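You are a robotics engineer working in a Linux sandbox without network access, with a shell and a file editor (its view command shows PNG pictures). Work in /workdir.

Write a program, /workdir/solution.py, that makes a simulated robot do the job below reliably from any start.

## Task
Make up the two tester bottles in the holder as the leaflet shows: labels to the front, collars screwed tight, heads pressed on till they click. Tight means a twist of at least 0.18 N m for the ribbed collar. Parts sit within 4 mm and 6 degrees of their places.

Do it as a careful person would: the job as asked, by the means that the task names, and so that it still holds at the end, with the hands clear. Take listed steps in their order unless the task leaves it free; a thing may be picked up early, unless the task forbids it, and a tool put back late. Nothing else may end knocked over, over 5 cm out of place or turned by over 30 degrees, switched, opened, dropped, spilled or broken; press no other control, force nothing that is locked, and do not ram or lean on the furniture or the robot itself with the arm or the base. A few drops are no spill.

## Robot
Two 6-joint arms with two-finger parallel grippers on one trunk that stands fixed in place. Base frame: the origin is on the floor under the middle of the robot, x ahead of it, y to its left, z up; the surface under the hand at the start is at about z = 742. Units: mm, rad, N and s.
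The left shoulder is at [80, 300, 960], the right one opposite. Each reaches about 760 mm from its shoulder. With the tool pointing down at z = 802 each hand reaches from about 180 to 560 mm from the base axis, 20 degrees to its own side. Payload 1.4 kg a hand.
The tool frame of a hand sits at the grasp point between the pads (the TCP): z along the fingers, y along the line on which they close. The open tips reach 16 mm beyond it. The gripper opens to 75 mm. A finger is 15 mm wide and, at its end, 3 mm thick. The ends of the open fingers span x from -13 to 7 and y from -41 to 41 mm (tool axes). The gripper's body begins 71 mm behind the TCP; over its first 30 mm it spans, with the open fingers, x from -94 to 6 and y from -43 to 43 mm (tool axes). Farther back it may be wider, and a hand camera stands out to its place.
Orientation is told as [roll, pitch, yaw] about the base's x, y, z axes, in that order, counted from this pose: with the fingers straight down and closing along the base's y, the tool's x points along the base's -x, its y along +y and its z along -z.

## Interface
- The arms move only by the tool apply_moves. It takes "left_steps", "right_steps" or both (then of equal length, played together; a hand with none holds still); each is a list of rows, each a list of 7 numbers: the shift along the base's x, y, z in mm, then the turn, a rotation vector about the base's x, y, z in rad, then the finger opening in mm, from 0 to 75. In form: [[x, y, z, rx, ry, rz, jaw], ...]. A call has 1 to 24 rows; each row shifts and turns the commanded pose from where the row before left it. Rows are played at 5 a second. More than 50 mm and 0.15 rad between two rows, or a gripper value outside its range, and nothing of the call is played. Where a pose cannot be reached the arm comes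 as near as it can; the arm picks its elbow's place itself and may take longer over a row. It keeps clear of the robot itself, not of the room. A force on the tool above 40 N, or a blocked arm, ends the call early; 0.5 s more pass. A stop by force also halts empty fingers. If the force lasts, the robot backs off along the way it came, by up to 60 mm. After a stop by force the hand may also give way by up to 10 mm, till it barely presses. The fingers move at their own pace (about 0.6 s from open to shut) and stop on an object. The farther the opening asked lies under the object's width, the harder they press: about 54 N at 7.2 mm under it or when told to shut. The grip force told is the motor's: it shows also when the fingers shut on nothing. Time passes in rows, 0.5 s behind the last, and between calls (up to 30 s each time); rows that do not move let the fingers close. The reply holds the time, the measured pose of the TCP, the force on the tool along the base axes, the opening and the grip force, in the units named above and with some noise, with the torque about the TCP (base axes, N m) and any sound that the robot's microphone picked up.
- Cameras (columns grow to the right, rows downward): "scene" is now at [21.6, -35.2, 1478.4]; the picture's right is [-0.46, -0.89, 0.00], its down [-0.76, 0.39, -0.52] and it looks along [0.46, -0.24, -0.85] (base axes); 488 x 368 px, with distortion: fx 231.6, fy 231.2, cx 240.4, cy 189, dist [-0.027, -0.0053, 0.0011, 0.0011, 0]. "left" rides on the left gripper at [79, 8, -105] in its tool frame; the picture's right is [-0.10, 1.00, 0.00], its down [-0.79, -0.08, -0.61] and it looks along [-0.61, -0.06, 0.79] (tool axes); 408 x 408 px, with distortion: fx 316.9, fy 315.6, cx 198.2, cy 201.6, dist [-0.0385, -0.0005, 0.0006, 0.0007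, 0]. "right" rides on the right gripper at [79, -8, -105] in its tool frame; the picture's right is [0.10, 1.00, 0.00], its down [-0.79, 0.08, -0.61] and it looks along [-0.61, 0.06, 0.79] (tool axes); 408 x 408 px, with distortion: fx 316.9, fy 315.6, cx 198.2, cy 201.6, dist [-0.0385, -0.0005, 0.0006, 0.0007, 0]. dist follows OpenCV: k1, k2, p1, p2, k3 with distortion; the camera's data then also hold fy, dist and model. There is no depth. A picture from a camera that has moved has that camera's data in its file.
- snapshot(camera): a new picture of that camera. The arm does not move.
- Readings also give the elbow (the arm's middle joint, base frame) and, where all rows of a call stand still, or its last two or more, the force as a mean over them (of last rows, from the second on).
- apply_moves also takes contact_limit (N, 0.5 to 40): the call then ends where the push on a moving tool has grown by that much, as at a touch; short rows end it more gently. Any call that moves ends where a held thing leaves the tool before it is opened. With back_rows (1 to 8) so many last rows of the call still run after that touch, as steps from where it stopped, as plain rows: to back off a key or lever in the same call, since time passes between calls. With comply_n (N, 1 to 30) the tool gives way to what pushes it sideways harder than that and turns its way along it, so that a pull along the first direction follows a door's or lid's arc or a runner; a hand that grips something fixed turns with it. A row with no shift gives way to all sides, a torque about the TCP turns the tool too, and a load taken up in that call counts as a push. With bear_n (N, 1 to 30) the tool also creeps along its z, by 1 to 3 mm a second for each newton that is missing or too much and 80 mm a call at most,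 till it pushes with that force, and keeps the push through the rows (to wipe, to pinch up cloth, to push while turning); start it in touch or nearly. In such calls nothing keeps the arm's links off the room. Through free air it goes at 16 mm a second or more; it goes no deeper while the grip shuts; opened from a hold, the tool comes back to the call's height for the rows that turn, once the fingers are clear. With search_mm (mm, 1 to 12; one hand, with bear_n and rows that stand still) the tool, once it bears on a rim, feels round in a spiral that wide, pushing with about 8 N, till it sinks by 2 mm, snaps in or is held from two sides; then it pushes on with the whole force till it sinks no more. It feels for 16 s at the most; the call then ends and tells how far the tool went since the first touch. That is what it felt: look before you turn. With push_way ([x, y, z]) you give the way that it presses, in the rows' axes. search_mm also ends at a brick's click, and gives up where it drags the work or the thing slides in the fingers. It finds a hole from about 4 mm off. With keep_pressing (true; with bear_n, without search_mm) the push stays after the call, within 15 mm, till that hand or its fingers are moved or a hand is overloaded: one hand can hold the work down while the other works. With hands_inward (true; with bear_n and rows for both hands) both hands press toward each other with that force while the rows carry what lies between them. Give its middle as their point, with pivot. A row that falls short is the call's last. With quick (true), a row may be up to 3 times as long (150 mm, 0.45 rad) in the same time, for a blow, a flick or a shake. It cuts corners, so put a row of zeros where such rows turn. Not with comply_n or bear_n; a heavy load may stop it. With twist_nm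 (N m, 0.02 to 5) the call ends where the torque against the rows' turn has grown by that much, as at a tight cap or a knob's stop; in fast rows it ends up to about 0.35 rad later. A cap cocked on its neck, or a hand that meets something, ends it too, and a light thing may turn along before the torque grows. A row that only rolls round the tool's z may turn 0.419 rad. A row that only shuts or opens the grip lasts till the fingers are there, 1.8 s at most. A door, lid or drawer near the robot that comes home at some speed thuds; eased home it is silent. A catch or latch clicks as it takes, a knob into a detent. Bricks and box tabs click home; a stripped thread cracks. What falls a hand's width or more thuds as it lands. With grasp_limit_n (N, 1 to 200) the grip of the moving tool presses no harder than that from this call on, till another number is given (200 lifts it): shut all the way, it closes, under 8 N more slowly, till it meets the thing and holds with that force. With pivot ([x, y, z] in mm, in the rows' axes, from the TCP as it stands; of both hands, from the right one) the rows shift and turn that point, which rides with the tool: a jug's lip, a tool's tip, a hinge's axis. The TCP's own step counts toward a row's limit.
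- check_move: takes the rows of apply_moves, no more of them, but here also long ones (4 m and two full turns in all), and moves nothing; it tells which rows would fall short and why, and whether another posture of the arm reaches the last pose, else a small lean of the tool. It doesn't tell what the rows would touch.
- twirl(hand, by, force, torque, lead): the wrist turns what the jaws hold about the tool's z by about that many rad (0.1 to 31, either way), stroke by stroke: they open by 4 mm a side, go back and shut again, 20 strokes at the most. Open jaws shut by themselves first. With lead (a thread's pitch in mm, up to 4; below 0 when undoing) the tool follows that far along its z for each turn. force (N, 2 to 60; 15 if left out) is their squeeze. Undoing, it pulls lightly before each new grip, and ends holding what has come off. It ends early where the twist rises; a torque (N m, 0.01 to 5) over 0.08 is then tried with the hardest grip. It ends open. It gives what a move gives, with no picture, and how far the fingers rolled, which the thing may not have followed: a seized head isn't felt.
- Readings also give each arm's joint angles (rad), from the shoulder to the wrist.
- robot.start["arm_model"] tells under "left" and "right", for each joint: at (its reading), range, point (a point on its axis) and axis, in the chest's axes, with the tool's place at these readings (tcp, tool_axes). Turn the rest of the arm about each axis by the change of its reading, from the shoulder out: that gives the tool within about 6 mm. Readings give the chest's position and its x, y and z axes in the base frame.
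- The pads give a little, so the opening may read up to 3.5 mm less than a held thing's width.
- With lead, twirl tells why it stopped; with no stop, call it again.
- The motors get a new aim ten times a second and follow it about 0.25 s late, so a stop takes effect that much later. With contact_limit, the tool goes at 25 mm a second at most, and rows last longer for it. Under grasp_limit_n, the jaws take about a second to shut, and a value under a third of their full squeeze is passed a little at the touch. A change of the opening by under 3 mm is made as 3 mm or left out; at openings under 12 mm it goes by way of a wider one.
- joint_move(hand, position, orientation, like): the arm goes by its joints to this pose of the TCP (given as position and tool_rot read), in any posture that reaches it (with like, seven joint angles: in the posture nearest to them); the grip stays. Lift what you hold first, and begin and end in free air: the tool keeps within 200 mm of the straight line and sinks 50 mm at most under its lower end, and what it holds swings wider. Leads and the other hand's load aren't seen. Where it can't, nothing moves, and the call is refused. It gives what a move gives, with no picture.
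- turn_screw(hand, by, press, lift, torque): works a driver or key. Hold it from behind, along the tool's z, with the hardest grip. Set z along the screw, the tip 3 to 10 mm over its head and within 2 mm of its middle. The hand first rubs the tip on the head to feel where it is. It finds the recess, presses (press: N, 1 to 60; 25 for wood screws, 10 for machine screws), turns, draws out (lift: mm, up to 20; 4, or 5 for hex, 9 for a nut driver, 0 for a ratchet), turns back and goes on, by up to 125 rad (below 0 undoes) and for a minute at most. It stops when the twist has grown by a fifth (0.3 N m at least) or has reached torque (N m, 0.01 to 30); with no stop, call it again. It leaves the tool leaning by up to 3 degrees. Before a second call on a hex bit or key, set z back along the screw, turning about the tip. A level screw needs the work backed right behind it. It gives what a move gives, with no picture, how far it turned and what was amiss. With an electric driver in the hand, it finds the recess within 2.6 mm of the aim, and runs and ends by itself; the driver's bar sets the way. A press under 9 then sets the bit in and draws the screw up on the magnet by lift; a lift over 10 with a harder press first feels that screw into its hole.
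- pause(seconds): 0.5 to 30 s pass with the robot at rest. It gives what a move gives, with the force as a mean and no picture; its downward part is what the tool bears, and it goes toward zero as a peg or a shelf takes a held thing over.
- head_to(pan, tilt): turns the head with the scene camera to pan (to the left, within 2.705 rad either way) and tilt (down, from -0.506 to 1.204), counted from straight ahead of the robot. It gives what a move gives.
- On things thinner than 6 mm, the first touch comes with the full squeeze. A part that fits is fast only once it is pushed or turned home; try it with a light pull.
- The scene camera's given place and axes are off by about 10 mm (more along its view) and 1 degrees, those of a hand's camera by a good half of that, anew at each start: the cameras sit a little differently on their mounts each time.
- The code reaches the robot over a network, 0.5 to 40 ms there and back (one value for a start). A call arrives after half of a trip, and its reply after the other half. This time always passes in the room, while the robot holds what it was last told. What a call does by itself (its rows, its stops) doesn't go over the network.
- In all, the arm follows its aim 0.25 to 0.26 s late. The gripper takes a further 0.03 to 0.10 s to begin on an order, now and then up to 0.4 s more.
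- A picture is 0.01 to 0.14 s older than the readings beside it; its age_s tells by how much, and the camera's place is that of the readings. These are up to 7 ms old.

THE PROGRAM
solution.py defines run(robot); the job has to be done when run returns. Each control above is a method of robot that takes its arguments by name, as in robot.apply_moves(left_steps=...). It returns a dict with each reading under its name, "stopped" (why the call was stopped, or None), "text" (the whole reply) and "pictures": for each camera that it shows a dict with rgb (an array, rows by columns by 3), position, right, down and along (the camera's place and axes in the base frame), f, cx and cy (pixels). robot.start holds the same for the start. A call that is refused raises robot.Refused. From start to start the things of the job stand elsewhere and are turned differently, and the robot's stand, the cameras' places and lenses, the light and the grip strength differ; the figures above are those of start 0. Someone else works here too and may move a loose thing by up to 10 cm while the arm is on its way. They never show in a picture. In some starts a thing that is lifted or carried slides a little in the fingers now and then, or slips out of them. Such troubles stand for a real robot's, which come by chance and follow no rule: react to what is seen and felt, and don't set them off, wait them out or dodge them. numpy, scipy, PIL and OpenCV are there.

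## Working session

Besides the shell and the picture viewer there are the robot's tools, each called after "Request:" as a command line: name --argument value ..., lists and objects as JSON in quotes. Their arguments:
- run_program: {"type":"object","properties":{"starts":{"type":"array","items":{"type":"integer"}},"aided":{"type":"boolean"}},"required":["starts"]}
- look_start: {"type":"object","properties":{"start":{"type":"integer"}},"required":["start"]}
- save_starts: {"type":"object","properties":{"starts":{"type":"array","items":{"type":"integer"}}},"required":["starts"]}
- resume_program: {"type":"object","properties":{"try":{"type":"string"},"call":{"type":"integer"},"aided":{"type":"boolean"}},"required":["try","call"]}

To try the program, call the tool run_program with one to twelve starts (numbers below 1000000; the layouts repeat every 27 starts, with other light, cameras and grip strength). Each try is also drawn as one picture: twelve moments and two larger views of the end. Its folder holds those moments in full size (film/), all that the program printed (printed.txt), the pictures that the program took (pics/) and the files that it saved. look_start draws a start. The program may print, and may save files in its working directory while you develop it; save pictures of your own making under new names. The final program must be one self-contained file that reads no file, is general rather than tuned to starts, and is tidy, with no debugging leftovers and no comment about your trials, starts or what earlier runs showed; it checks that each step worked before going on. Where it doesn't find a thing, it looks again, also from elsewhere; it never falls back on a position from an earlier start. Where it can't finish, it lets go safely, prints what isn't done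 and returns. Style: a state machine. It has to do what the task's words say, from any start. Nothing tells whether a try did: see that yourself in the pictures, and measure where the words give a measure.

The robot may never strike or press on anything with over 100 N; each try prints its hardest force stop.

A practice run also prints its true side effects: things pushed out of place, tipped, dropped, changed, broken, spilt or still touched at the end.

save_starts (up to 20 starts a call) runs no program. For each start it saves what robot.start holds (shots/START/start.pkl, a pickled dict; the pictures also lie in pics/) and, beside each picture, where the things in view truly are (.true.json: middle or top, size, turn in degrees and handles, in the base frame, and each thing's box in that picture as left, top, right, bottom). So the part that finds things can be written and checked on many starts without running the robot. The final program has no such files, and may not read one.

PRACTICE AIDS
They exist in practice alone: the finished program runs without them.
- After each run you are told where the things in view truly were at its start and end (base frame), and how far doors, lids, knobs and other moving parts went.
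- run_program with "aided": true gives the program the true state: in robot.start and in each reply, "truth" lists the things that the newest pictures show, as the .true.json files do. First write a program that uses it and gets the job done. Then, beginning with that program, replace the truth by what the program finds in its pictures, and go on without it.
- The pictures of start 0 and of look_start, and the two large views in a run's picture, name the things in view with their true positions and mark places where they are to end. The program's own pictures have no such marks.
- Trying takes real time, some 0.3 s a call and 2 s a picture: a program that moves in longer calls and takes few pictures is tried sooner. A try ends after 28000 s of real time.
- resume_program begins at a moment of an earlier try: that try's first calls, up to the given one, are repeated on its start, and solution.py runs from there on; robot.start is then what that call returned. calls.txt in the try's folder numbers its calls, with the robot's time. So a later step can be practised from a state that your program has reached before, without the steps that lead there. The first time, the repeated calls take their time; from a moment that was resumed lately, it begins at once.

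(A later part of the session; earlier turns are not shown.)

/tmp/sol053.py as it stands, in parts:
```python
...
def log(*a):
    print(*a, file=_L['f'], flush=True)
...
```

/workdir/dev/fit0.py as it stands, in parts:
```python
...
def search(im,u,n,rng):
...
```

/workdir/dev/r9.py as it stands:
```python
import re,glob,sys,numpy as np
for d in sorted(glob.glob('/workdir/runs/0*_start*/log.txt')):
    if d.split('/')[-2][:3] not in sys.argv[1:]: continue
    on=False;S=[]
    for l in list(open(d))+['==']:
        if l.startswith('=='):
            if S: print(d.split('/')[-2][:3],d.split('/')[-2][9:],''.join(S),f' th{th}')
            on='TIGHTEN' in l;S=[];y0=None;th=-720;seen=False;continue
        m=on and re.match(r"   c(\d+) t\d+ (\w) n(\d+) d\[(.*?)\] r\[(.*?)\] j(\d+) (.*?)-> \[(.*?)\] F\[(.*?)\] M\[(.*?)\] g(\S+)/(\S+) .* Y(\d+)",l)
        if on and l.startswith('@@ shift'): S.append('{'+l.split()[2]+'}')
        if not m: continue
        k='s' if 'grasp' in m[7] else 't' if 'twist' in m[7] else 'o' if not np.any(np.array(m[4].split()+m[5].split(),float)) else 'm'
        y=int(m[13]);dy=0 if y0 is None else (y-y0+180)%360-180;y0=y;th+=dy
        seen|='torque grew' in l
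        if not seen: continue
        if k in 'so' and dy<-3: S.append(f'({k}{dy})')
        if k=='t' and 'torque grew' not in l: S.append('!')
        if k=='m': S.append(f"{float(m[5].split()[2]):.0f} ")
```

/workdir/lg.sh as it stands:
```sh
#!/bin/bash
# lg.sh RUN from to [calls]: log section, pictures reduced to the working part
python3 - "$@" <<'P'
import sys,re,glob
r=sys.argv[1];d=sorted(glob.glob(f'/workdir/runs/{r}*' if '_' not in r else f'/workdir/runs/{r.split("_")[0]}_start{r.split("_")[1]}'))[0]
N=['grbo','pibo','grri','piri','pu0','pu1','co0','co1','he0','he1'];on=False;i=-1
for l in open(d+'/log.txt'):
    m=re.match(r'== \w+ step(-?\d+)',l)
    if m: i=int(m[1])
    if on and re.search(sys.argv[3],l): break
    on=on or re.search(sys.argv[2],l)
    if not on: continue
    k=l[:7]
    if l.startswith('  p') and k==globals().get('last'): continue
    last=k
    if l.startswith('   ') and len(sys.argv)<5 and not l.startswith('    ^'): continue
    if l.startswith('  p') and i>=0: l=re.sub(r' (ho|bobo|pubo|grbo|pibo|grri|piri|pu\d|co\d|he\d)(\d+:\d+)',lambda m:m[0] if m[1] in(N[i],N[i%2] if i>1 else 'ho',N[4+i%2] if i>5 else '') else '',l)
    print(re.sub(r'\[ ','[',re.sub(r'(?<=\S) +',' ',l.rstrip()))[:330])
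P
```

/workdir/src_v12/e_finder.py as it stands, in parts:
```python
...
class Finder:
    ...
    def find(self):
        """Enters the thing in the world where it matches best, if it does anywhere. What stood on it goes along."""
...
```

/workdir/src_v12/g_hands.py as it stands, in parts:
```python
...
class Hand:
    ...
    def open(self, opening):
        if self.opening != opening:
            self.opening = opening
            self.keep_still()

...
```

Request:
run_program --starts '[350,358,359,360,361,362,363,364,365,366,367,368]' --aided true

```text
start 350: the program ran to its end; ended at 1244 s after 842 calls; force stops 0; side effects: none; picture: runs/077_start350/film.png
truly, at the start (base frame, mm): green bottle middle [552.0, 47.0, 826.0], turned -104.0 degrees; green neck ring middle [444.0, 165.0, 749.0], turned 83.0 degrees; pump middle [459.0, -357.0, 851.0], turned -104.0 degrees; pink bottle middle [581.0, 157.0, 826.0], turned -33.0 degrees; pink neck ring middle [458.0, 94.0, 752.0], turned -171.0 degrees; pump middle [442.0, -425.0, 851.0], turned -104.0 degrees; ribbed collar middle [369.0, -274.0, 756.0], turned 1.0 degrees; pump head middle [346.0, -390.0, 757.0], turned -104.0 degrees; ribbed collar middle [371.0, -345.0, 756.0], turned -104.0 degrees; pump head middle [333.0, -460.0, 757.0], turned 61.0 degrees; pump board middle [404.0, -380.0, 822.0], turned -104.0 degrees; bottle holder middle [437.0, -125.0, 764.0], turned -104.0 degrees; bottle board middle [525.0, 105.0, 742.0], turned -104.0 degrees
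truly, at the end (base frame, mm): green bottle middle [453.0, -78.0, 830.0], turned -104.0 degrees; green neck ring middle [452.0, -78.0, 884.0], turned 4.0 degrees; pump middle [453.0, -79.0, 855.0], turned -55.0 degrees; pink bottle middle [429.0, -175.0, 830.0], turned -104.0 degrees; pink neck ring middle [430.0, -175.0, 884.0], turned -143.0 degrees; pump middle [430.0, -175.0, 855.0], turned -84.0 degrees; ribbed collar middle [453.0, -78.0, 905.0], turned 40.0 degrees; pump head middle [440.0, -76.0, 949.0], turned -103.0 degrees; ribbed collar middle [429.0, -175.0, 905.0], turned -35.0 degrees; pump head middle [417.0, -173.0, 949.0], turned -103.0 degrees; pump board middle [404.0, -380.0, 822.0], turned -104.0 degrees
## carry green bottle for the holder: false alarm
## carry pink bottle for the holder: false alarm
## carry green ring for the green bottle: false alarm
## unseen pump for the green bottle: it is not where it was
## unseen collar for the green bottle: it is not where it was
## tloose collar for the pink bottle: it did not go down tight
## perch head for the green bottle: false alarm
head for the green bottle: it has come down beside the stem's tip
## perch head for the pink bottle: false alarm
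Both testers are made up.

start 358: the program ran to its end; ended at 890 s after 627 calls; force stops 0; side effects: none; picture: runs/077_start358/film.png
truly, at the start (base frame, mm): green bottle middle [517.0, -28.0, 838.0], turned -110.0 degrees; green neck ring middle [439.0, 117.0, 763.0], turned 18.0 degrees; pump middle [421.0, -430.0, 863.0], turned -104.0 degrees; pink bottle middle [552.0, 66.0, 838.0], turned -110.0 degrees; pink neck ring middle [441.0, -22.0, 764.0], turned -74.0 degrees; pump middle [404.0, -498.0, 863.0], turned -104.0 degrees; ribbed collar middle [346.0, -367.0, 768.0], turned -104.0 degrees; pump head middle [322.0, -468.0, 769.0], turned -83.0 degrees; ribbed collar middle [334.0, -417.0, 768.0], turned -104.0 degrees; pump head middle [297.0, -511.0, 769.0], turned -104.0 degrees; pump board middle [366.0, -452.0, 834.0], turned -104.0 degrees; bottle board middle [497.0, 33.0, 754.0], turned -110.0 degrees; teal t-shirt middle [530.0, -708.0, 778.0], its own corners (two of the hem, then the upper outer ends) [[586.0, -740.0, 752.0], [579.0, -649.0, 752.0], [557.0, -615.0, 751.0], [553.0, -798.0, 751.0]], the middle of its top edge [438.0, -663.0, 752.0], 20% lying open; orange towel middle [736.0, 188.0, 777.0], its own corners [[754.0, 61.0, 752.0], [695.0, 207.0, 754.0], [786.0, 217.0, 787.0], [752.0, 104.0, 793.0]], 17% lying open
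truly, at the end (base frame, mm): green bottle middle [415.0, -150.0, 842.0], turned -105.0 degrees; green neck ring middle [414.0, -150.0, 896.0], turned 15.0 degrees; pump middle [415.0, -151.0, 867.0], turned -78.0 degrees; pink bottle middle [391.0, -247.0, 842.0], turned -104.0 degrees; pink neck ring middle [391.0, -246.0, 896.0], turned -158.0 degrees; pump middle [391.0, -247.0, 867.0], turned -76.0 degrees; ribbed collar middle [415.0, -150.0, 917.0], turned -59.0 degrees; pump head middle [403.0, -147.0, 961.0], turned -104.0 degrees; ribbed collar middle [391.0, -247.0, 917.0], turned -40.0 degrees; pump head middle [379.0, -244.0, 961.0], turned -105.0 degrees; pump board middle [366.0, -452.0, 834.0], turned -104.0 degrees
## sits pink ring for the pink bottle: it does not sit right
## unseen pump for the green bottle: it is not where it was
## tbad collar for the green bottle: it is not where it was
## tbad collar for the pink bottle: it is not where it was
## deaf ## deaf Both testers are made up.

start 359: the program ran to its end; ended at 711 s after 544 calls; force stops 0; side effects: none; picture: runs/077_start359/film.png
truly, at the start (base frame, mm): green bottle middle [541.0, 99.0, 824.0], turned -76.0 degrees; green neck ring middle [408.0, 175.0, 749.0], turned -86.0 degrees; pump middle [520.0, -314.0, 849.0], turned -94.0 degrees; pink bottle middle [531.0, 203.0, 824.0], turned -92.0 degrees; pink neck ring middle [403.0, 103.0, 749.0], turned 174.0 degrees; pump middle [516.0, -384.0, 849.0], turned -94.0 degrees; ribbed collar middle [451.0, -264.0, 754.0], turned 24.0 degrees; pump head middle [416.0, -366.0, 755.0], turned -94.0 degrees; ribbed collar middle [432.0, -317.0, 754.0], turned -94.0 degrees; pump head middle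 [412.0, -416.0, 755.0], turned -94.0 degrees; pump board middle [470.0, -346.0, 820.0], turned -94.0 degrees; bottle holder middle [451.0, -89.0, 762.0], turned -92.0 degrees; bottle board middle [490.0, 155.0, 740.0], turned -92.0 degrees
truly, at the end (base frame, mm): green bottle middle [329.0, -52.0, 755.0], turned -14.0 degrees; green neck ring middle [348.0, 23.0, 754.0], turned -2.0 degrees; pump middle [337.0, -22.0, 754.0], turned -14.0 degrees; pink bottle middle [454.0, -139.0, 828.0], turned -92.0 degrees; pink neck ring middle [455.0, -139.0, 882.0], turned 170.0 degrees; pump middle [455.0, -138.0, 853.0], turned -48.0 degrees; ribbed collar middle [451.0, -264.0, 754.0], turned 24.0 degrees; pump head middle [416.0, -366.0, 755.0], turned -94.0 degrees; ribbed collar middle [290.0, 111.0, 751.0], turned -119.0 degrees; pump head middle [413.0, -416.0, 755.0], turned -94.0 degrees; pump board middle [470.0, -346.0, 820.0], turned -94.0 degrees
## carry pink bottle for the holder: false alarm
## unseen green ring for the green bottle: it is not where it was
## unseen pump for the green bottle: it is not where it was
## sits pump for the pink bottle: it does not sit right
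## sits collar for the green bottle: it does not sit right
collar for the green bottle: the green bottle is not where it was
collar for the green bottle: the right arm stopped in row 14 (right hand): the arm was blocked (hand on something outside); the commanded pose is now the measured one
collar for the green bottle: the green bottle is not where it was
collar for the green bottle: the right arm is held up
collar for the green bottle: the green bottle is not where it was
collar for the green bottle: the right arm is held up
collar for the green bottle: the green bottle is not where it was
collar for the green bottle: the right arm is held up
Not done: collar for the green bottle; collar for the pink bottle; head for the green bottle; head for the pink bottle

start 360: the program ran to its end; ended at 2915 s after 1424 calls; force stops 1, the hardest at 56 N; side effects: none; picture: runs/077_start360/film.png
truly, at the start (base frame, mm): green bottle middle [527.0, 227.0, 828.0], turned 18.0 degrees; green neck ring middle [493.0, 358.0, 754.0], turned -84.0 degrees; pump middle [537.0, -184.0, 853.0], turned -92.0 degrees; pink bottle middle [551.0, 331.0, 828.0], turned -92.0 degrees; pink neck ring middle [616.0, 202.0, 746.0], turned -133.0 degrees; ribbed collar middle [471.0, -129.0, 758.0], turned -159.0 degrees; pump head middle [434.0, -238.0, 759.0], turned -92.0 degrees; ribbed collar middle [449.0, -189.0, 758.0], turned -92.0 degrees; pump head middle [432.0, -288.0, 759.0], turned -92.0 degrees; pump board middle [488.0, -217.0, 824.0], turned -92.0 degrees; bottle holder middle [468.0, 39.0, 766.0], turned -92.0 degrees; bottle board middle [509.0, 283.0, 744.0], turned -92.0 degrees
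truly, at the end (base frame, mm): green bottle middle [475.0, 89.0, 832.0], turned -94.0 degrees; green neck ring middle [475.0, 89.0, 886.0], turned -101.0 degrees; pump middle [476.0, 89.0, 857.0], turned -60.0 degrees; pink bottle middle [369.0, -65.0, 762.0], turned -138.0 degrees; pink neck ring middle [405.0, -105.0, 762.0], turned -138.0 degrees; ribbed collar middle [475.0, 89.0, 907.0], turned 179.0 degrees; pump head middle [434.0, -238.0, 759.0], turned -92.0 degrees; ribbed collar middle [423.0, -124.0, 765.0], turned -138.0 degrees; pump head middle [432.0, -288.0, 759.0], turned -92.0 degrees
## sits green ring for the green bottle: it does not sit right
## sits pink ring for the pink bottle: it does not sit right
## unseen pump for the green bottle: it is not where it was
## sits pump for the pink bottle: it does not sit right
## unseen collar for the green bottle: it is not where it was
## sits collar for the pink bottle: it does not sit right
collar for the pink bottle: the pink bottle is not where it was
collar for the pink bottle: the left arm stopped in row 5 (left hand): the held thing left the tool; the commanded pose is now the measured one
collar for the pink bottle: it is not where it was
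collar for the pink bottle: it is nowhere to be seen
collar for the pink bottle: it is nowhere to be seen
collar for the pink bottle: the right arm stopped in row 3 (right hand): the force on the tool passed its limit at 56 N (the readings are from after the stop); the commanded pose is now the measured one
collar for the pink bottle: it is nowhere to be seen
collar for the pink bottle: it is nowhere to be seen
Not done: collar for the pink bottle; head for the green bottle; head for the pink bottle

start 361: the program ran to its end; ended at 977 s after 697 calls; force stops 0; side effects: none; picture: runs/077_start361/film.png
truly, at the start (base frame, mm): green bottle middle [418.0, 378.0, 825.0], turned -79.0 degrees; green neck ring middle [336.0, 457.0, 751.0], turned -106.0 degrees; pump middle [548.0, -13.0, 850.0], turned -75.0 degrees; pink bottle middle [413.0, 470.0, 825.0], turned -162.0 degrees; pink neck ring middle [498.0, 413.0, 743.0], turned -138.0 degrees; pump middle [566.0, -80.0, 850.0], turned -75.0 degrees; ribbed collar middle [452.0, 6.0, 755.0], turned -75.0 degrees; pump head middle [465.0, -95.0, 756.0], turned -75.0 degrees; ribbed collar middle [465.0, -44.0, 755.0], turned -75.0 degrees; pump head middle [478.0, -144.0, 756.0], turned -75.0 degrees; pump board middle [510.0, -59.0, 821.0], turned -75.0 degrees; bottle board middle [369.0, 420.0, 741.0], turned -79.0 degrees; teal t-shirt middle [776.0, -205.0, 765.0], its own corners (two of the hem, then the upper outer ends) [[842.0, -206.0, 739.0], [792.0, -129.0, 739.0], [756.0, -111.0, 738.0], [840.0, -273.0, 738.0]], the middle of its top edge [675.0, -210.0, 739.0], 20% lying open
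truly, at the end (base frame, mm): green bottle middle [408.0, 230.0, 829.0], turned -75.0 degrees; green neck ring middle [407.0, 231.0, 883.0], turned -147.0 degrees; pump middle [408.0, 230.0, 854.0], turned -38.0 degrees; pink bottle middle [434.0, 132.0, 829.0], turned -75.0 degrees; pink neck ring middle [435.0, 131.0, 883.0], turned 177.0 degrees; pump middle [434.0, 132.0, 854.0], turned -51.0 degrees; ribbed collar middle [434.0, 132.0, 904.0], turned -100.0 degrees; pump head middle [396.0, 227.0, 948.0], turned -74.0 degrees; ribbed collar middle [408.0, 230.0, 904.0], turned -58.0 degrees; pump head middle [422.0, 129.0, 948.0], turned -75.0 degrees; bottle board middle [369.0, 420.0, 741.0], turned -79.0 degrees; orange towel middle [528.0, 680.0, 763.0], its own corners [[604.0, 578.0, 738.0], [483.0, 677.0, 740.0], [558.0, 730.0, 774.0], [582.0, 614.0, 780.0]], 17% lying open
pink ring for the pink bottle: it is not where it was
## carry pink ring for the pink bottle: false alarm
## tbad collar for the green bottle: it is not where it was
## sits collar for the pink bottle: it does not sit right
## sits head for the green bottle: it does not sit right
## sits head for the pink bottle: it does not sit right
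Not done: head for the green bottle; head for the pink bottle

start 362: the program ran to its end; ended at 1272 s after 923 calls; force stops 0; side effects: none; picture: runs/077_start362/film.png
truly, at the start (base frame, mm): green bottle middle [486.0, 157.0, 836.0], turned 48.0 degrees; green neck ring middle [577.0, 207.0, 754.0], turned -24.0 degrees; pump middle [555.0, -241.0, 861.0], turned -84.0 degrees; pink bottle middle [473.0, 233.0, 836.0], turned -21.0 degrees; pink neck ring middle [392.0, 145.0, 762.0], turned -30.0 degrees; pump middle [562.0, -310.0, 861.0], turned -84.0 degrees; ribbed collar middle [463.0, -207.0, 766.0], turned -84.0 degrees; pump head middle [461.0, -310.0, 767.0], turned -84.0 degrees; ribbed collar middle [469.0, -259.0, 766.0], turned -84.0 degrees; pump head middle [505.0, -354.0, 767.0], turned 61.0 degrees; bottle board middle [450.0, 231.0, 752.0], turned -84.0 degrees; pump board middle [511.0, -280.0, 832.0], turned -84.0 degrees; bottle holder middle [456.0, -30.0, 774.0], turned -84.0 degrees; orange towel middle [644.0, 447.0, 775.0], its own corners [[703.0, 333.0, 750.0], [599.0, 451.0, 752.0], [681.0, 491.0, 786.0], [687.0, 373.0, 791.0]], 17% lying open; teal t-shirt middle [751.0, -466.0, 776.0], its own corners (two of the hem, then the upper outer ends) [[816.0, -478.0, 750.0], [778.0, -394.0, 750.0], [745.0, -370.0, 750.0], [803.0, -544.0, 750.0]], the middle of its top edge [650.0, -455.0, 750.0], 20% lying open
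truly, at the end (base frame, mm): green bottle middle [455.0, 20.0, 840.0], turned -85.0 degrees; green neck ring middle [455.0, 20.0, 894.0], turned -58.0 degrees; pump middle [456.0, 21.0, 865.0], turned -32.0 degrees; pink bottle middle [465.0, -80.0, 840.0], turned -84.0 degrees; pink neck ring middle [465.0, -81.0, 894.0], turned -28.0 degrees; pump middle [466.0, -80.0, 865.0], turned -76.0 degrees; ribbed collar middle [465.0, -80.0, 915.0], turned -69.0 degrees; pump head middle [443.0, 20.0, 960.0], turned -83.0 degrees; ribbed collar middle [455.0, 20.0, 915.0], turned -132.0 degrees; pump head middle [453.0, -81.0, 959.0], turned -83.0 degrees
## unseen pink bottle for the holder: it is not where it was
## carry green ring for the green bottle: false alarm
pink ring for the pink bottle: it is held up over its seat
pink ring for the pink bottle: it is held up over its seat
## carry pump for the green bottle: false alarm
pump for the green bottle: the right arm stopped in row 13 (right hand): the held thing left the tool; the commanded pose is now the measured one
## carry pump for the pink bottle: false alarm
## tbad collar for the green bottle: it is not where it was
## tbad collar for the pink bottle: it is not where it was
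## deaf ## perch head for the pink bottle: false alarm
Both testers are made up.

start 363: the program ran to its end; ended at 2122 s after 1046 calls; force stops 0; side effects: none; picture: runs/077_start363/film.png
truly, at the start (base frame, mm): green bottle middle [489.0, 329.0, 824.0], turned -88.0 degrees; green neck ring middle [357.0, 357.0, 747.0], turned 15.0 degrees; pump middle [559.0, -69.0, 849.0], turned -73.0 degrees; pink bottle middle [499.0, 462.0, 824.0], turned -95.0 degrees; pink neck ring middle [434.0, 357.0, 750.0], turned -95.0 degrees; pump middle [579.0, -136.0, 849.0], turned -73.0 degrees; ribbed collar middle [478.0, -40.0, 754.0], turned 88.0 degrees; pump head middle [479.0, -155.0, 755.0], turned -73.0 degrees; ribbed collar middle [477.0, -103.0, 754.0], turned -73.0 degrees; pump head middle [494.0, -203.0, 755.0], turned -73.0 degrees; bottle board middle [448.0, 378.0, 740.0], turned -88.0 degrees
truly, at the end (base frame, mm): green bottle middle [447.0, 180.0, 828.0], turned -81.0 degrees; green neck ring middle [448.0, 181.0, 882.0], turned -13.0 degrees; pump middle [447.0, 181.0, 853.0], turned -30.0 degrees; pink bottle middle [290.0, 53.0, 755.0], turned -150.0 degrees; pink neck ring middle [318.0, 4.0, 753.0], turned -150.0 degrees; ribbed collar middle [332.0, -20.0, 754.0], turned 27.0 degrees; pump head middle [479.0, -155.0, 755.0], turned -73.0 degrees; ribbed collar middle [447.0, 180.0, 903.0], turned -57.0 degrees; pump head middle [494.0, -203.0, 755.0], turned -73.0 degrees; bottle board middle [448.0, 378.0, 740.0], turned -88.0 degrees
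## carry green bottle for the holder: false alarm
## unseen pump for the green bottle: it is not where it was
## sits pump for the pink bottle: it does not sit right
## tloose collar for the green bottle: it did not go down tight
## sits collar for the pink bottle: it does not sit right
collar for the pink bottle: the pink bottle is not where it was
collar for the pink bottle: the left arm stopped in row 15 (left hand): the arm was blocked (hand on something outside); the commanded pose is now the measured one
collar for the pink bottle: the pink bottle is not where it was
collar for the pink bottle: the right arm fell short
collar for the pink bottle: it is not where it was
collar for the pink bottle: it is not where it was
collar for the pink bottle: no free way for the left arm
collar for the pink bottle: it is not where it was
Not done: collar for the pink bottle; head for the green bottle; head for the pink bottle

start 364: the program ran to its end; ended at 1069 s after 773 calls; force stops 0; side effects: none; picture: runs/077_start364/film.png
truly, at the start (base frame, mm): green bottle middle [458.0, 222.0, 832.0], turned -84.0 degrees; green neck ring middle [366.0, 328.0, 758.0], turned -39.0 degrees; pump middle [549.0, -179.0, 856.0], turned -80.0 degrees; pink bottle middle [463.0, 307.0, 832.0], turned -81.0 degrees; pink neck ring middle [388.0, 254.0, 758.0], turned -21.0 degrees; pump middle [562.0, -248.0, 856.0], turned -80.0 degrees; ribbed collar middle [455.0, -152.0, 762.0], turned -80.0 degrees; pump head middle [460.0, -255.0, 763.0], turned -80.0 degrees; ribbed collar middle [464.0, -204.0, 762.0], turned -80.0 degrees; pump head middle [469.0, -304.0, 763.0], turned -80.0 degrees; bottle board middle [413.0, 268.0, 748.0], turned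 -84.0 degrees; orange towel middle [585.0, 513.0, 770.0], its own corners [[652.0, 405.0, 745.0], [540.0, 514.0, 747.0], [619.0, 560.0, 781.0], [633.0, 443.0, 786.0]], 17% lying open; pump board middle [508.0, -222.0, 828.0], turned -80.0 degrees
truly, at the end (base frame, mm): green bottle middle [429.0, 74.0, 836.0], turned -80.0 degrees; green neck ring middle [429.0, 72.0, 890.0], turned -79.0 degrees; pump middle [430.0, 74.0, 860.0], turned -66.0 degrees; pink bottle middle [447.0, -25.0, 836.0], turned -80.0 degrees; pink neck ring middle [446.0, -25.0, 890.0], turned -40.0 degrees; pump middle [447.0, -25.0, 860.0], turned -51.0 degrees; ribbed collar middle [429.0, 74.0, 911.0], turned -95.0 degrees; pump head middle [417.0, 72.0, 955.0], turned -81.0 degrees; ribbed collar middle [447.0, -25.0, 911.0], turned -82.0 degrees; pump head middle [434.0, -27.0, 955.0], turned -81.0 degrees; bottle board middle [413.0, 268.0, 748.0], turned -84.0 degrees; orange towel middle [585.0, 513.0, 770.0], its own corners [[652.0, 405.0, 745.0], [540.0, 514.0, 747.0], [619.0, 560.0, 781.0], [633.0, 443.0, 786.0]], 17% lying open
## sits green bottle for the holder: it does not sit right
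## carry pink ring for the pink bottle: false alarm
pink ring for the pink bottle: it is not where it was
## sits pump for the green bottle: it does not sit right
## unseen pump for the pink bottle: it is not where it was
## tbad collar for the green bottle: it is not where it was
## unseen collar for the pink bottle: it is not where it was
## deaf ## perch head for the pink bottle: false alarm
Both testers are made up.

start 365: the program ran to its end; ended at 1104 s after 758 calls; force stops 0; side effects: none; picture: runs/077_start365/film.png
truly, at the start (base frame, mm): green bottle middle [478.0, 265.0, 827.0], turned -74.0 degrees; green neck ring middle [363.0, 369.0, 753.0], turned -101.0 degrees; pump middle [544.0, -149.0, 852.0], turned -81.0 degrees; pink bottle middle [471.0, 356.0, 827.0], turned -169.0 degrees; pink neck ring middle [421.0, 252.0, 753.0], turned 137.0 degrees; pump middle [554.0, -219.0, 852.0], turned -81.0 degrees; ribbed collar middle [450.0, -120.0, 757.0], turned -81.0 degrees; pump head middle [474.0, -211.0, 758.0], turned -85.0 degrees; ribbed collar middle [458.0, -171.0, 757.0], turned -81.0 degrees; pump head middle [460.0, -272.0, 758.0], turned -81.0 degrees; bottle holder middle [434.0, 57.0, 765.0], turned -81.0 degrees; bottle board middle [426.0, 302.0, 743.0], turned -74.0 degrees; pump board middle [501.0, -191.0, 823.0], turned -81.0 degrees
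truly, at the end (base frame, mm): green bottle middle [431.0, 106.0, 831.0], turned -82.0 degrees; green neck ring middle [430.0, 106.0, 885.0], turned -113.0 degrees; pump middle [431.0, 106.0, 856.0], turned -51.0 degrees; pink bottle middle [446.0, 7.0, 831.0], turned -82.0 degrees; pink neck ring middle [445.0, 8.0, 885.0], turned 97.0 degrees; pump middle [446.0, 7.0, 856.0], turned -49.0 degrees; ribbed collar middle [431.0, 106.0, 906.0], turned -70.0 degrees; pump head middle [418.0, 104.0, 950.0], turned -81.0 degrees; ribbed collar middle [446.0, 7.0, 906.0], turned -83.0 degrees; pump head middle [433.0, 5.0, 950.0], turned -81.0 degrees; bottle board middle [426.0, 302.0, 743.0], turned -74.0 degrees; orange towel middle [600.0, 542.0, 766.0], its own corners [[664.0, 431.0, 741.0], [555.0, 544.0, 743.0], [635.0, 587.0, 777.0], [646.0, 470.0, 782.0]], 17% lying open
green bottle for the holder: it is not where it was
## sits green bottle for the holder: it does not sit right
## sits pink bottle for the holder: it does not sit right
## sits green ring for the green bottle: it does not sit right
## unseen pink ring for the pink bottle: it is not where it was
## carry collar for the green bottle: false alarm
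## unseen collar for the pink bottle: it is not where it was
## carry head for the green bottle: false alarm
## deaf Both testers are made up.

start 366: the program ran to its end; ended at 1200 s after 782 calls; force stops 0; side effects: none; picture: runs/077_start366/film.png
truly, at the start (base frame, mm): green bottle middle [589.0, 53.0, 820.0], turned -103.0 degrees; green neck ring middle [466.0, 172.0, 738.0], turned 56.0 degrees; pump middle [555.0, -351.0, 845.0], turned -96.0 degrees; pink bottle middle [598.0, 170.0, 820.0], turned -151.0 degrees; pink neck ring middle [504.0, 112.0, 746.0], turned -24.0 degrees; ribbed collar middle [461.0, -274.0, 750.0], turned -168.0 degrees; pump head middle [449.0, -400.0, 751.0], turned -96.0 degrees; ribbed collar middle [467.0, -351.0, 750.0], turned -96.0 degrees; pump head middle [444.0, -449.0, 751.0], turned -96.0 degrees; pump board middle [504.0, -381.0, 816.0], turned -96.0 degrees; bottle holder middle [499.0, -124.0, 758.0], turned -96.0 degrees
truly, at the end (base frame, mm): green bottle middle [509.0, -75.0, 824.0], turned -96.0 degrees; green neck ring middle [509.0, -75.0, 878.0], turned 12.0 degrees; pump middle [509.0, -75.0, 849.0], turned -61.0 degrees; pink bottle middle [321.0, 113.0, 751.0], turned -47.0 degrees; pink neck ring middle [362.0, 150.0, 750.0], turned -48.0 degrees; pump middle [340.0, 130.0, 750.0], turned -47.0 degrees; ribbed collar middle [509.0, -75.0, 899.0], turned 154.0 degrees; pump head middle [449.0, -400.0, 751.0], turned -96.0 degrees; ribbed collar middle [381.0, 168.0, 751.0], turned -48.0 degrees; pump head middle [444.0, -449.0, 751.0], turned -96.0 degrees; pump board middle [504.0, -381.0, 816.0], turned -96.0 degrees
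## unseen green bottle for the holder: it is not where it was
## sits pink bottle for the holder: it does not sit right
## carry green ring for the green bottle: false alarm
## unseen pink ring for the pink bottle: it is not where it was
## sits pump for the green bottle: it does not sit right
## unseen collar for the green bottle: it is not where it was
## sits collar for the pink bottle: it does not sit right
collar for the pink bottle: the pink bottle is not where it was
collar for the pink bottle: it can't be got at
collar for the pink bottle: it can't be got at
collar for the pink bottle: it can't be got at
collar for the pink bottle: it can't be got at
collar for the pink bottle: it can't be got at
collar for the pink bottle: it can't be got at
collar for the pink bottle: it can't be got at
Not done: collar for the pink bottle; head for the green bottle; head for the pink bottle

start 367: the program ran to its end; ended at 1054 s after 758 calls; force stops 0; side effects: none; picture: runs/077_start367/film.png
truly, at the start (base frame, mm): green bottle middle [505.0, 46.0, 825.0], turned -7.0 degrees; green neck ring middle [418.0, 204.0, 749.0], turned 56.0 degrees; pump middle [449.0, -348.0, 850.0], turned -101.0 degrees; pink bottle middle [542.0, 158.0, 825.0], turned -101.0 degrees; pink neck ring middle [446.0, 86.0, 751.0], turned -101.0 degrees; ribbed collar middle [371.0, -289.0, 755.0], turned -101.0 degrees; pump head middle [338.0, -386.0, 756.0], turned -101.0 degrees; ribbed collar middle [360.0, -340.0, 755.0], turned -101.0 degrees; pump head middle [328.0, -435.0, 756.0], turned -101.0 degrees; pump board middle [395.0, -373.0, 821.0], turned -101.0 degrees; bottle holder middle [415.0, -117.0, 763.0], turned -101.0 degrees; bottle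 board middle [493.0, 117.0, 741.0], turned -101.0 degrees
truly, at the end (base frame, mm): green bottle middle [430.0, -69.0, 829.0], turned -102.0 degrees; green neck ring middle [431.0, -69.0, 883.0], turned -101.0 degrees; pump middle [430.0, -69.0, 854.0], turned -50.0 degrees; pink bottle middle [410.0, -167.0, 829.0], turned -102.0 degrees; pink neck ring middle [410.0, -166.0, 883.0], turned -117.0 degrees; pump middle [410.0, -166.0, 854.0], turned -65.0 degrees; ribbed collar middle [410.0, -167.0, 904.0], turned -101.0 degrees; pump head middle [417.0, -67.0, 948.0], turned -101.0 degrees; ribbed collar middle [430.0, -69.0, 904.0], turned -26.0 degrees; pump head middle [398.0, -163.0, 948.0], turned -102.0 degrees; pump board middle [395.0, -373.0, 821.0], turned -101.0 degrees; teal t-shirt middle [569.0, -621.0, 765.0], its own corners (two of the hem, then the upper outer ends) [[627.0, -651.0, 739.0], [617.0, -560.0, 739.0], [592.0, -528.0, 739.0], [596.0, -710.0, 739.0]], the middle of its top edge [476.0, -581.0, 739.0], 20% lying open
## carry green ring for the green bottle: false alarm
## unseen pump for the green bottle: it is not where it was
## sits pump for the pink bottle: it does not sit right
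## tloose collar for the green bottle: it did not go down tight
## tbad collar for the pink bottle: it is not where it was
## sits head for the green bottle: it does not sit right
## deaf Not done: head for the green bottle

start 368: the program ran to its end; ended at 966 s after 669 calls; force stops 0; side effects: none; picture: runs/077_start368/film.png
truly, at the start (base frame, mm): green bottle middle [543.0, 86.0, 820.0], turned -80.0 degrees; green neck ring middle [599.0, 208.0, 738.0], turned -92.0 degrees; pump middle [540.0, -307.0, 845.0], turned -88.0 degrees; pink bottle middle [531.0, 209.0, 820.0], turned -90.0 degrees; pink neck ring middle [396.0, 133.0, 743.0], turned 170.0 degrees; pump middle [542.0, -377.0, 845.0], turned -88.0 degrees; ribbed collar middle [450.0, -267.0, 750.0], turned -88.0 degrees; pump head middle [441.0, -370.0, 751.0], turned -88.0 degrees; ribbed collar middle [452.0, -319.0, 750.0], turned -88.0 degrees; pump head middle [443.0, -420.0, 751.0], turned -88.0 degrees; pump board middle [493.0, -344.0, 816.0], turned -88.0 degrees; bottle holder middle [463.0, -86.0, 758.0], turned -90.0 degrees; bottle board middle [492.0, 159.0, 736.0], turned -90.0 degrees
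truly, at the end (base frame, mm): green bottle middle [468.0, -37.0, 824.0], turned -89.0 degrees; green neck ring middle [467.0, -38.0, 878.0], turned -126.0 degrees; pump middle [469.0, -37.0, 849.0], turned -62.0 degrees; pink bottle middle [469.0, -136.0, 824.0], turned -89.0 degrees; pink neck ring middle [469.0, -137.0, 878.0], turned 161.0 degrees; pump middle [469.0, -137.0, 849.0], turned -39.0 degrees; ribbed collar middle [468.0, -37.0, 899.0], turned -18.0 degrees; pump head middle [456.0, -37.0, 943.0], turned -91.0 degrees; ribbed collar middle [469.0, -136.0, 899.0], turned -34.0 degrees; pump head middle [456.0, -137.0, 943.0], turned -90.0 degrees; pump board middle [493.0, -344.0, 816.0], turned -88.0 degrees
## unseen pink bottle for the holder: it is not where it was
## unseen green ring for the green bottle: it is not where it was
## unseen pink ring for the pink bottle: it is not where it was
## unseen pump for the green bottle: it is not where it was
## carry collar for the green bottle: false alarm
## tloose collar for the pink bottle: it did not go down tight
## unseen head for the green bottle: it does not sit right
## unseen head for the pink bottle: it does not sit right
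Not done: head for the green bottle; head for the pink bottle
```

```bash
cd /workdir; grep -l "collar for the.*does not sit right" runs/0[4-7]*/printed.txt; for s in 359 360 361 363 366; do echo "#### $s"; python3 - $s <<'E'
import re,sys
L=open(f'/workdir/runs/077_start{sys.argv[1]}/log.txt').read()
m=re.search(r'== CHECK step[67] collar[^\n]*\n## inject sits',L);t=L[m.start():]
t=t[:t.index('== CARRY')]
for l in t.split('\n'):
    if l.startswith('  p'): print(l[:8],re.sub(r' +',' ',l[l.find('seat'):])[:170])
    elif l.startswith('=='): print(l)
E
done; python3 dev/r9.py 077; ./lg.sh 077_350 'inject perch' '== RELEASE' | cut -c1-220 | sed 's/inhand.*a\[[^]]*\]//' | head -32
```

```text
runs/077_start359/printed.txt
runs/077_start360/printed.txt
runs/077_start361/printed.txt
runs/077_start363/printed.txt
runs/077_start366/printed.txt
#### 359
== CHECK step6 collar call470 cpu122
  p204 l seat[ 0.8 -0.8 6.1] ax[-0.1 0.5] btilt0.2 T[ 4.3 -6.2 8.1] T[ 3.5 -5.5 8. ]
  p205 r seat[0.2 0. 6.3] ax[0.1 0.1] btilt0.2 T[ 4. -5.7 8.4] T[ 3.7 -5.9 8.1]
  p206 l seat[ 0.2 -0. 6.3] ax[0.1 0.2] btilt0.2 T[ 4. -5.8 8.4] T[ 3.8 -6. 8.1]
== RECOVER step6 collar call473 cpu123
== CHOOSE step6 collar call477 cpu123
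  p207 s seat[ 0.3 -0. 6.3] ax[0.1 0.2] btilt0.2 T[ 4.1 -5.8 8.4] T[ 3.8 -6. 8.1]
== PICK step6 collar call478 cpu123
  p208 r seat[-0. -0.2 6.3] ax[-0.2 0.2] btilt0.2 T[ 3.8 -6.1 8.3] T[ 3.9 -6. 8. ]
  p209 r seat[ 0.1 -0.2 6.3] ax[-0.1 0.2] btilt0.2 T[ 3.8 -6. 8.5] T[ 3.8 -6. 8.1]
  p210 r seat[ 0.1 -0.1 6.3] ax[0.1 0.2] btilt0.2 T[ 3.7 -6. 8.7] T[ 3.6 -5.9 8.4]
== CHOOSE step6 collar call487 cpu125
  p211 s seat[ 0.2 -0.2 69.9] ax[0.2 0.3] btilt0.2 inhand[-0.9 0. 5.9] a[-28.9 0. ] T[ 2.7 -6. 9.2] T[ 3.6 -5.9 -55.7]
#### 360
== CHECK step7 collar call579 cpu125
  p254 r seat[0.3 0.2 6.4] ax[-0.8 -0.6] btilt0.1 T[14.8 11. 0.3] T[14.3 10.9 -0.1]
  p255 l seat[0.1 0. 6.3] ax[-0.6 -0.1] btilt0.1 T[14.6 11. 0.1] T[14.2 11. -0.2]
  p256 r seat[0.1 0. 6.3] ax[-0.6 -0.2] btilt0.1 T[14.6 11. 0.1] T[14.2 11. -0.2]
== RECOVER step7 collar call582 cpu126
== CHOOSE step7 collar call586 cpu127
  p257 s seat[0.1 0. 6.3] ax[-0.6 -0.2] btilt0.1 T[14.7 11. 0.1] T[14.3 11. -0.2]
== PICK step7 collar call587 cpu127
  p258 l seat[ 0.2 -0.2 6.3] ax[-0.7 -0.1] btilt0.1 T[14.8 10.9 0. ] T[14.3 11.1 -0.3]
  p259 l seat[ 0.3 -0.3 6.3] ax[-0.6 -0.1] btilt0.1 T[14.9 10.9 0.1] T[14.3 11.1 -0.2]
  p260 l seat[ 0.3 -0.3 6.3] ax[-0.5 -0. ] btilt0.1 T[14.9 10.9 0.1] T[14.4 11.2 -0.2]
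== CHOOSE step7 collar call595 cpu129
  p261 s seat[-0.5 0.2 68.9] ax[-0.2 -0.4] btilt0.1 inhand[0. 0. 7.] a[-44. -0.] T[14.4 10.3 -0.3]/1 T[ 15.4 10.2 -63.2]/1
#### 361
== CHECK step7 collar call487 cpu115
  p219 r seat[0.5 0.1 6.3] ax[-0.4 -0.4] btilt0.0 T[ 2.9 -4.3 3. ] T[ 2.3 -4.4 2.8]
  p220 l seat[ 0.4 -0.1 6.3] ax[-0.8 -0.3] btilt0.0 T[ 2.8 -4.4 3.2] T[ 2.3 -4.4 2.9]
  p221 r seat[ 0.4 -0.1 6.3] ax[-0.7 -0.4] btilt0.0 T[ 2.8 -4.4 3.3] T[ 2.3 -4.4 3. ]
== RECOVER step7 collar call490 cpu116
== CHOOSE step7 collar call494 cpu117
  p222 s seat[ 0.4 -0.1 6.3] ax[-0.8 -0.4] btilt0.0 T[ 2.8 -4.4 3.3] T[ 2.4 -4.4 2.9]
== PICK step7 collar call495 cpu117
  p223 l seat[ 0.2 -0.2 6.3] ax[-0.7 -0.4] btilt0.1 T[ 2.7 -4.4 3.3] T[ 2.3 -4.3 2.9]
  p224 l seat[ 0.3 -0.2 6.3] ax[-0.7 -0.3] btilt0.1 T[ 2.7 -4.3 3. ] T[ 2.3 -4.3 2.7]
  p225 l seat[ 0.3 -0.2 6.3] ax[-0.6 -0.4] btilt0.1 T[ 2.7 -4.3 3. ] T[ 2.3 -4.3 2.7]
== CHOOSE step7 collar call506 cpu119
  p226 s seat[ 1.2 0.6 69.4] ax[-0.8 -0.5] btilt0.1 inhand[-0.7 0. 6.8] a[-28.7 -0. ] T[ 2.3 -4.2 3.1] T[ 1.3 -4.3 -60.3]
#### 363
== CHECK step7 collar call591 cpu131
  p231 l seat[ 0.5 -0.5 6.4] ax[-1.2 0.6] btilt0.2 T[-6.5 12.7 9.6] T[-7.3 13. 9.2]
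  p232 r seat[ 0.1 -0.1 6.5] ax[-1. 0.2] btilt0.2 T[-6.6 12.8 9.7] T[-7. 12.9 9.2]
  p233 l seat[ 0.1 -0.2 6.5] ax[-1.1 0.3] btilt0.2 T[-6.6 12.8 9.6] T[-7. 12.9 9.1]
== RECOVER step7 collar call594 cpu132
== CHOOSE step7 collar call598 cpu132
  p234 s seat[ 0.1 -0.2 6.5] ax[-1.1 0.3] btilt0.2 T[-6.6 12.8 9.5] T[-7. 12.9 9. ]
== PICK step7 collar call599 cpu133
  p235 l seat[-0.1 -0.1 6.5] ax[-1.2 0.4] btilt0.2 T[-6.9 12.9 9.3] T[-7.1 12.9 8.8]
  p236 l seat[-0. -0.1 6.5] ax[-1.1 0.4] btilt0.2 T[-6.8 12.9 9.3] T[-7.1 12.9 8.8]
  p237 l seat[-0. -0.1 6.5] ax[-1. 0.4] btilt0.2 T[-6.8 13. 9.3] T[-7.2 12.9 8.8]
== CHOOSE step7 collar call611 cpu135
  p238 s seat[ 1.9 1.4 71.7] ax[-0.9 0.4] btilt0.2 inhand[-0.1 -0. 6.2] a[-29. -0.] T[-6. 13.9 9.5] T[ -8.2 12.9 -56.2]
#### 366
== CHECK step7 collar call623 cpu130
  p267 l seat[ 0.1 -0.7 6.4] ax[0.1 0.9] btilt0.1 T[-8.1 -8.7 3.8] T[-8.3 -8. 3.4]
  p268 r seat[ 0.3 -0.9 6.4] ax[0.3 0.3] btilt0.1 T[-7.9 -8.6 3.7] T[-8.4 -7.7 3.3]
  p269 l seat[ 0.3 -0.9 6.4] ax[0.3 0.4] btilt0.1 T[-7.9 -8.7 3.7] T[-8.3 -7.8 3.3]
== RECOVER step7 collar call626 cpu131
== CHOOSE step7 collar call630 cpu131
  p270 s seat[ 0.3 -0.9 6.4] ax[0.3 0.4] btilt0.1 T[-7.9 -8.7 3.8] T[-8.3 -7.8 3.4]
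== PICK step7 collar call631 cpu131
  p271 r seat[ 0.2 -0.7 6.4] ax[-0. 0.3] btilt0.1 T[-8. -8.6 3.7] T[-8.2 -7.8 3.2]
  p272 r seat[ 0.3 -0.7 6.4] ax[0.1 0.1] btilt0.1 T[-7.9 -8.5 3.5] T[-8.1 -7.8 3.1]
  p273 r seat[ 0.2 -0.7 6.4] ax[0.2 0.1] btilt0.2 T[-7.7 -8.5 3.3] T[-8. -7.9 2.9]
== CHOOSE step7 collar call641 cpu133
  p274 s seat[ 0.8 -1.5 69.4] ax[0.3 0.3] btilt0.2 inhand[-2.4 0. 5.8] a[-36.7 0. ] T[-6.3 -8.2 3.4]/1 T[ -6.9 -6.9 -60. ]/1
077 350 79 2 2 {0.4}-0   th16
077 350 84 (s-15)9 4 3 (s-10)5 {0.4}-0   th13
077 350 8 2 2 {0.7}-0   th-710
077 358 84 (s-7)10 11 12 18 1 15 1 1 {0.1}-0   th32
077 358 78 2 2 {0.4}-0   th17
077 360 (o-7)96 9 2 (o-7)3 9 6 1 {0.3}-0   th21
077 361 97 3 1 {0.4}-0   th20
077 361 93 3 2 {0.8}2 {0.6}-0   th20
077 362 78 5 6 6 8 8 9 9 {0.6}-0   th16
077 362 80 2 1 {1.0}2 {1.2}2 {0.8}2 {1.2}2 {1.2}2 {1.4}2 {1.0}3 {1.0}3 {0.8}-0   th24
077 363 90 5 1 1 (s-12)7 (s-5)11 4 1 {0.0}-0   th15
077 363 (o-19)2 (s-5)15 12 2 2 {0.3}-0   th-713
077 364 77 5 4 5 2 {0.3}-0   th20
077 364 78 3 2 {1.1}2 {0.4}-0   th19
077 365 94 2 1 5 {0.6}-0   th27
077 365 (o-17)80 18 2 3 {1.7}2 {1.0}2 {0.2}-0   th25
077 366 (o-27)43 (o-23)31 (o-29)40 (o-7)30 12 4 1 {1.6}2 {1.0}1 {0.4}0   th19
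077 367 78 4 5 6 1 (s-19)(o-21)4 25 3 1 {0.6}-0   th16
077 367 4 6 1 1 {1.0}1 {1.0}2 {1.2}1 {0.8}2 {0.6}-0   th-708
077 367 81 5 11 14 1 15 38 1 (o-29)1 {1.0}4 {0.7}-0   th33
077 368 80 (s-15)10 4 1 {0.4}-0   th16
077 368 77 1 (s-9)(o-18)8 19 1 24 (s-7)1 2 {0.8}-0   th29
077 368 2 (s-10)0 5 2 {2.3}2 {0.2}-0   th-727
## inject perch
!! Trouble false alarm
== RECOVER step8 head call654 cpu172
== CHOOSE step8 head call658 cpu172
  p261 s grbo24:40 pu05:45 he06:66 seat[0.8 -0.1 33.7] ax[0.2 -0.4] yaw2.0 btilt0.3  T[3. -1.2 -6.5]/1 T[1.1 -1.9 -31.3]
== CARRY step8 head call659 cpu172
  p262 l grbo127:78 pu033:40 he042:74 seat[-3.7 4.4 23. ] ax[-0.5 0.3] yaw0.5 btilt0.3  T[1.5 -0.6 -5.5]/1 T[2.5 -7.6 -19.4]
  p263 r grbo19:13 pu066:51 he0129:84 seat[-3.3 4.7 22.6] ax[0.2 0.6] yaw0.9 btilt0.1  T[1.5 -1.3 -5.9]/1 T[2.3 -7.8 -19.6]
  p264 l grbo127:78 pu034:47 he043:72 seat[-3.7 5. 22.6] ax[0.1 0.6] yaw1.0 btilt0.1  T[1.6 -1.4 -6. ]/1 T[2.6 -8.3 -19.7]
== PERCH step8 head call664 cpu174
  p265 r grbo19:9 pu067:38 he0129:80 seat[-3.7 5. 22.6] ax[0.1 0.6] yaw1.0 btilt0.1  T[1.7 -1.4 -6.3]/1 T[2.6 -8.3 -20. ]
  p267 r grbo25:35 pu038:75 he0130:79 seat[-1.7 -1.5 11.4] ax[-0.2 -0.4] yaw2.3 btilt0.3  T[2.9 -2.9 -6.7]/1 T[3.8 -4.8 -10.1]/1
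  p268 l grbo127:70 pu033:43 he044:66 seat[-2.2 -1.5 11.6] ax[-0.2 -0.4] yaw1.8 btilt0.5  T[2.2 -2.6 -7.2]/1 T[3.1 -4.7 -10.8]/1
  p269 r grbo21:39 pu055:61 he0133:84 seat[1.7 -1.2 13.7] ax[-0.1 0.2] yaw2.2 btilt0.2  T[2.5 -1.8 -7.5]/1 T[1.6 -4. -13.2]/1
  p270 l grbo127:77 pu033:51 he043:70 seat[1.3 -1.3 13.8] ax[-0.1 0.2] yaw1.5 btilt0.2  T[2.4 -1.8 -7.4]/1 T[1.7 -4.1 -13.2]/1
  p271 r grbo24:45 pu053:56 he0133:81 seat[0.7 -1.2 12.9] ax[-0.2 0.3] yaw1.7 btilt0.1  T[1.7 -1.6 -7.8]/1 T[1.6 -3.9 -12.7]/1
  p272 l grbo127:74 pu032:59 he044:72 seat[0.7 -1.2 13. ] ax[-0.2 0.2] yaw1.3 btilt0.1  T[1.7 -1.7 -7.7]/1 T[1.6 -4. -12.6]/1
  p273 r grbo24:65 pu039:79 he0132:84 seat[-2.1 -1.5 12. ] ax[-0.3 0.1] yaw1.5 btilt0.3  T[2.1 -1.7 -8.7] T[4.2 -4.2 -11.7]/1
  p274 l grbo126:64 pu033:44 he043:68 seat[-2.1 -1.5 12. ] ax[-0.3 0.1] yaw1.2 btilt0.5  T[1.8 -1.6 -9.1] T[3.6 -4.1 -12.2]/1
  p275 r grbo25:91 pu050:42 he0129:83 seat[4.6 -0.7 9.1] ax[0.7 -0.6] yaw1.8 btilt0.9  T[2.8 -2.6 -8.9] T[2.2 -3.2 -8.1]
  p276 l grbo126:90 pu027:52 he044:65 seat[4. -0.8 9.5] ax[0.6 -0.7] yaw1.9 btilt0.8  T[2.3 -2.4 -8.2] T[1.7 -3.2 -7.7]
!! Trouble it has come down beside the stem's tip
== RECOVER step8 head call687 cpu183
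== SET_ASIDE step8 head call690 cpu183
  p277 l grbo48:79 he034:39  T[1.9 1.1 -9.4] T[1.6 -3.2 -7.6]
  p278 r he0129:79  T[2.5 0.4 -9.3] T[1.9 -4.1 -7.6]
  p279 l grbo37:70 he034:41  T[2.5 0.4 -9.3] T[1.2 -4.1 -7.6]
  p280 r he0127:78  T[3.2 0.3 -9.1] T[1.2 -4.2 -7.6]
  p281 l grbo41:70 he039:48  T[3.2 0.3 -9.1] T[0.9 -4.2 -7.6]
  p282 r he0115:82 T[2.1 -0.5 -7.9] T[0.9 -4.3 -7.6]
== CHOOSE step8 head call703 cpu185
  p283 s pu014:77
```

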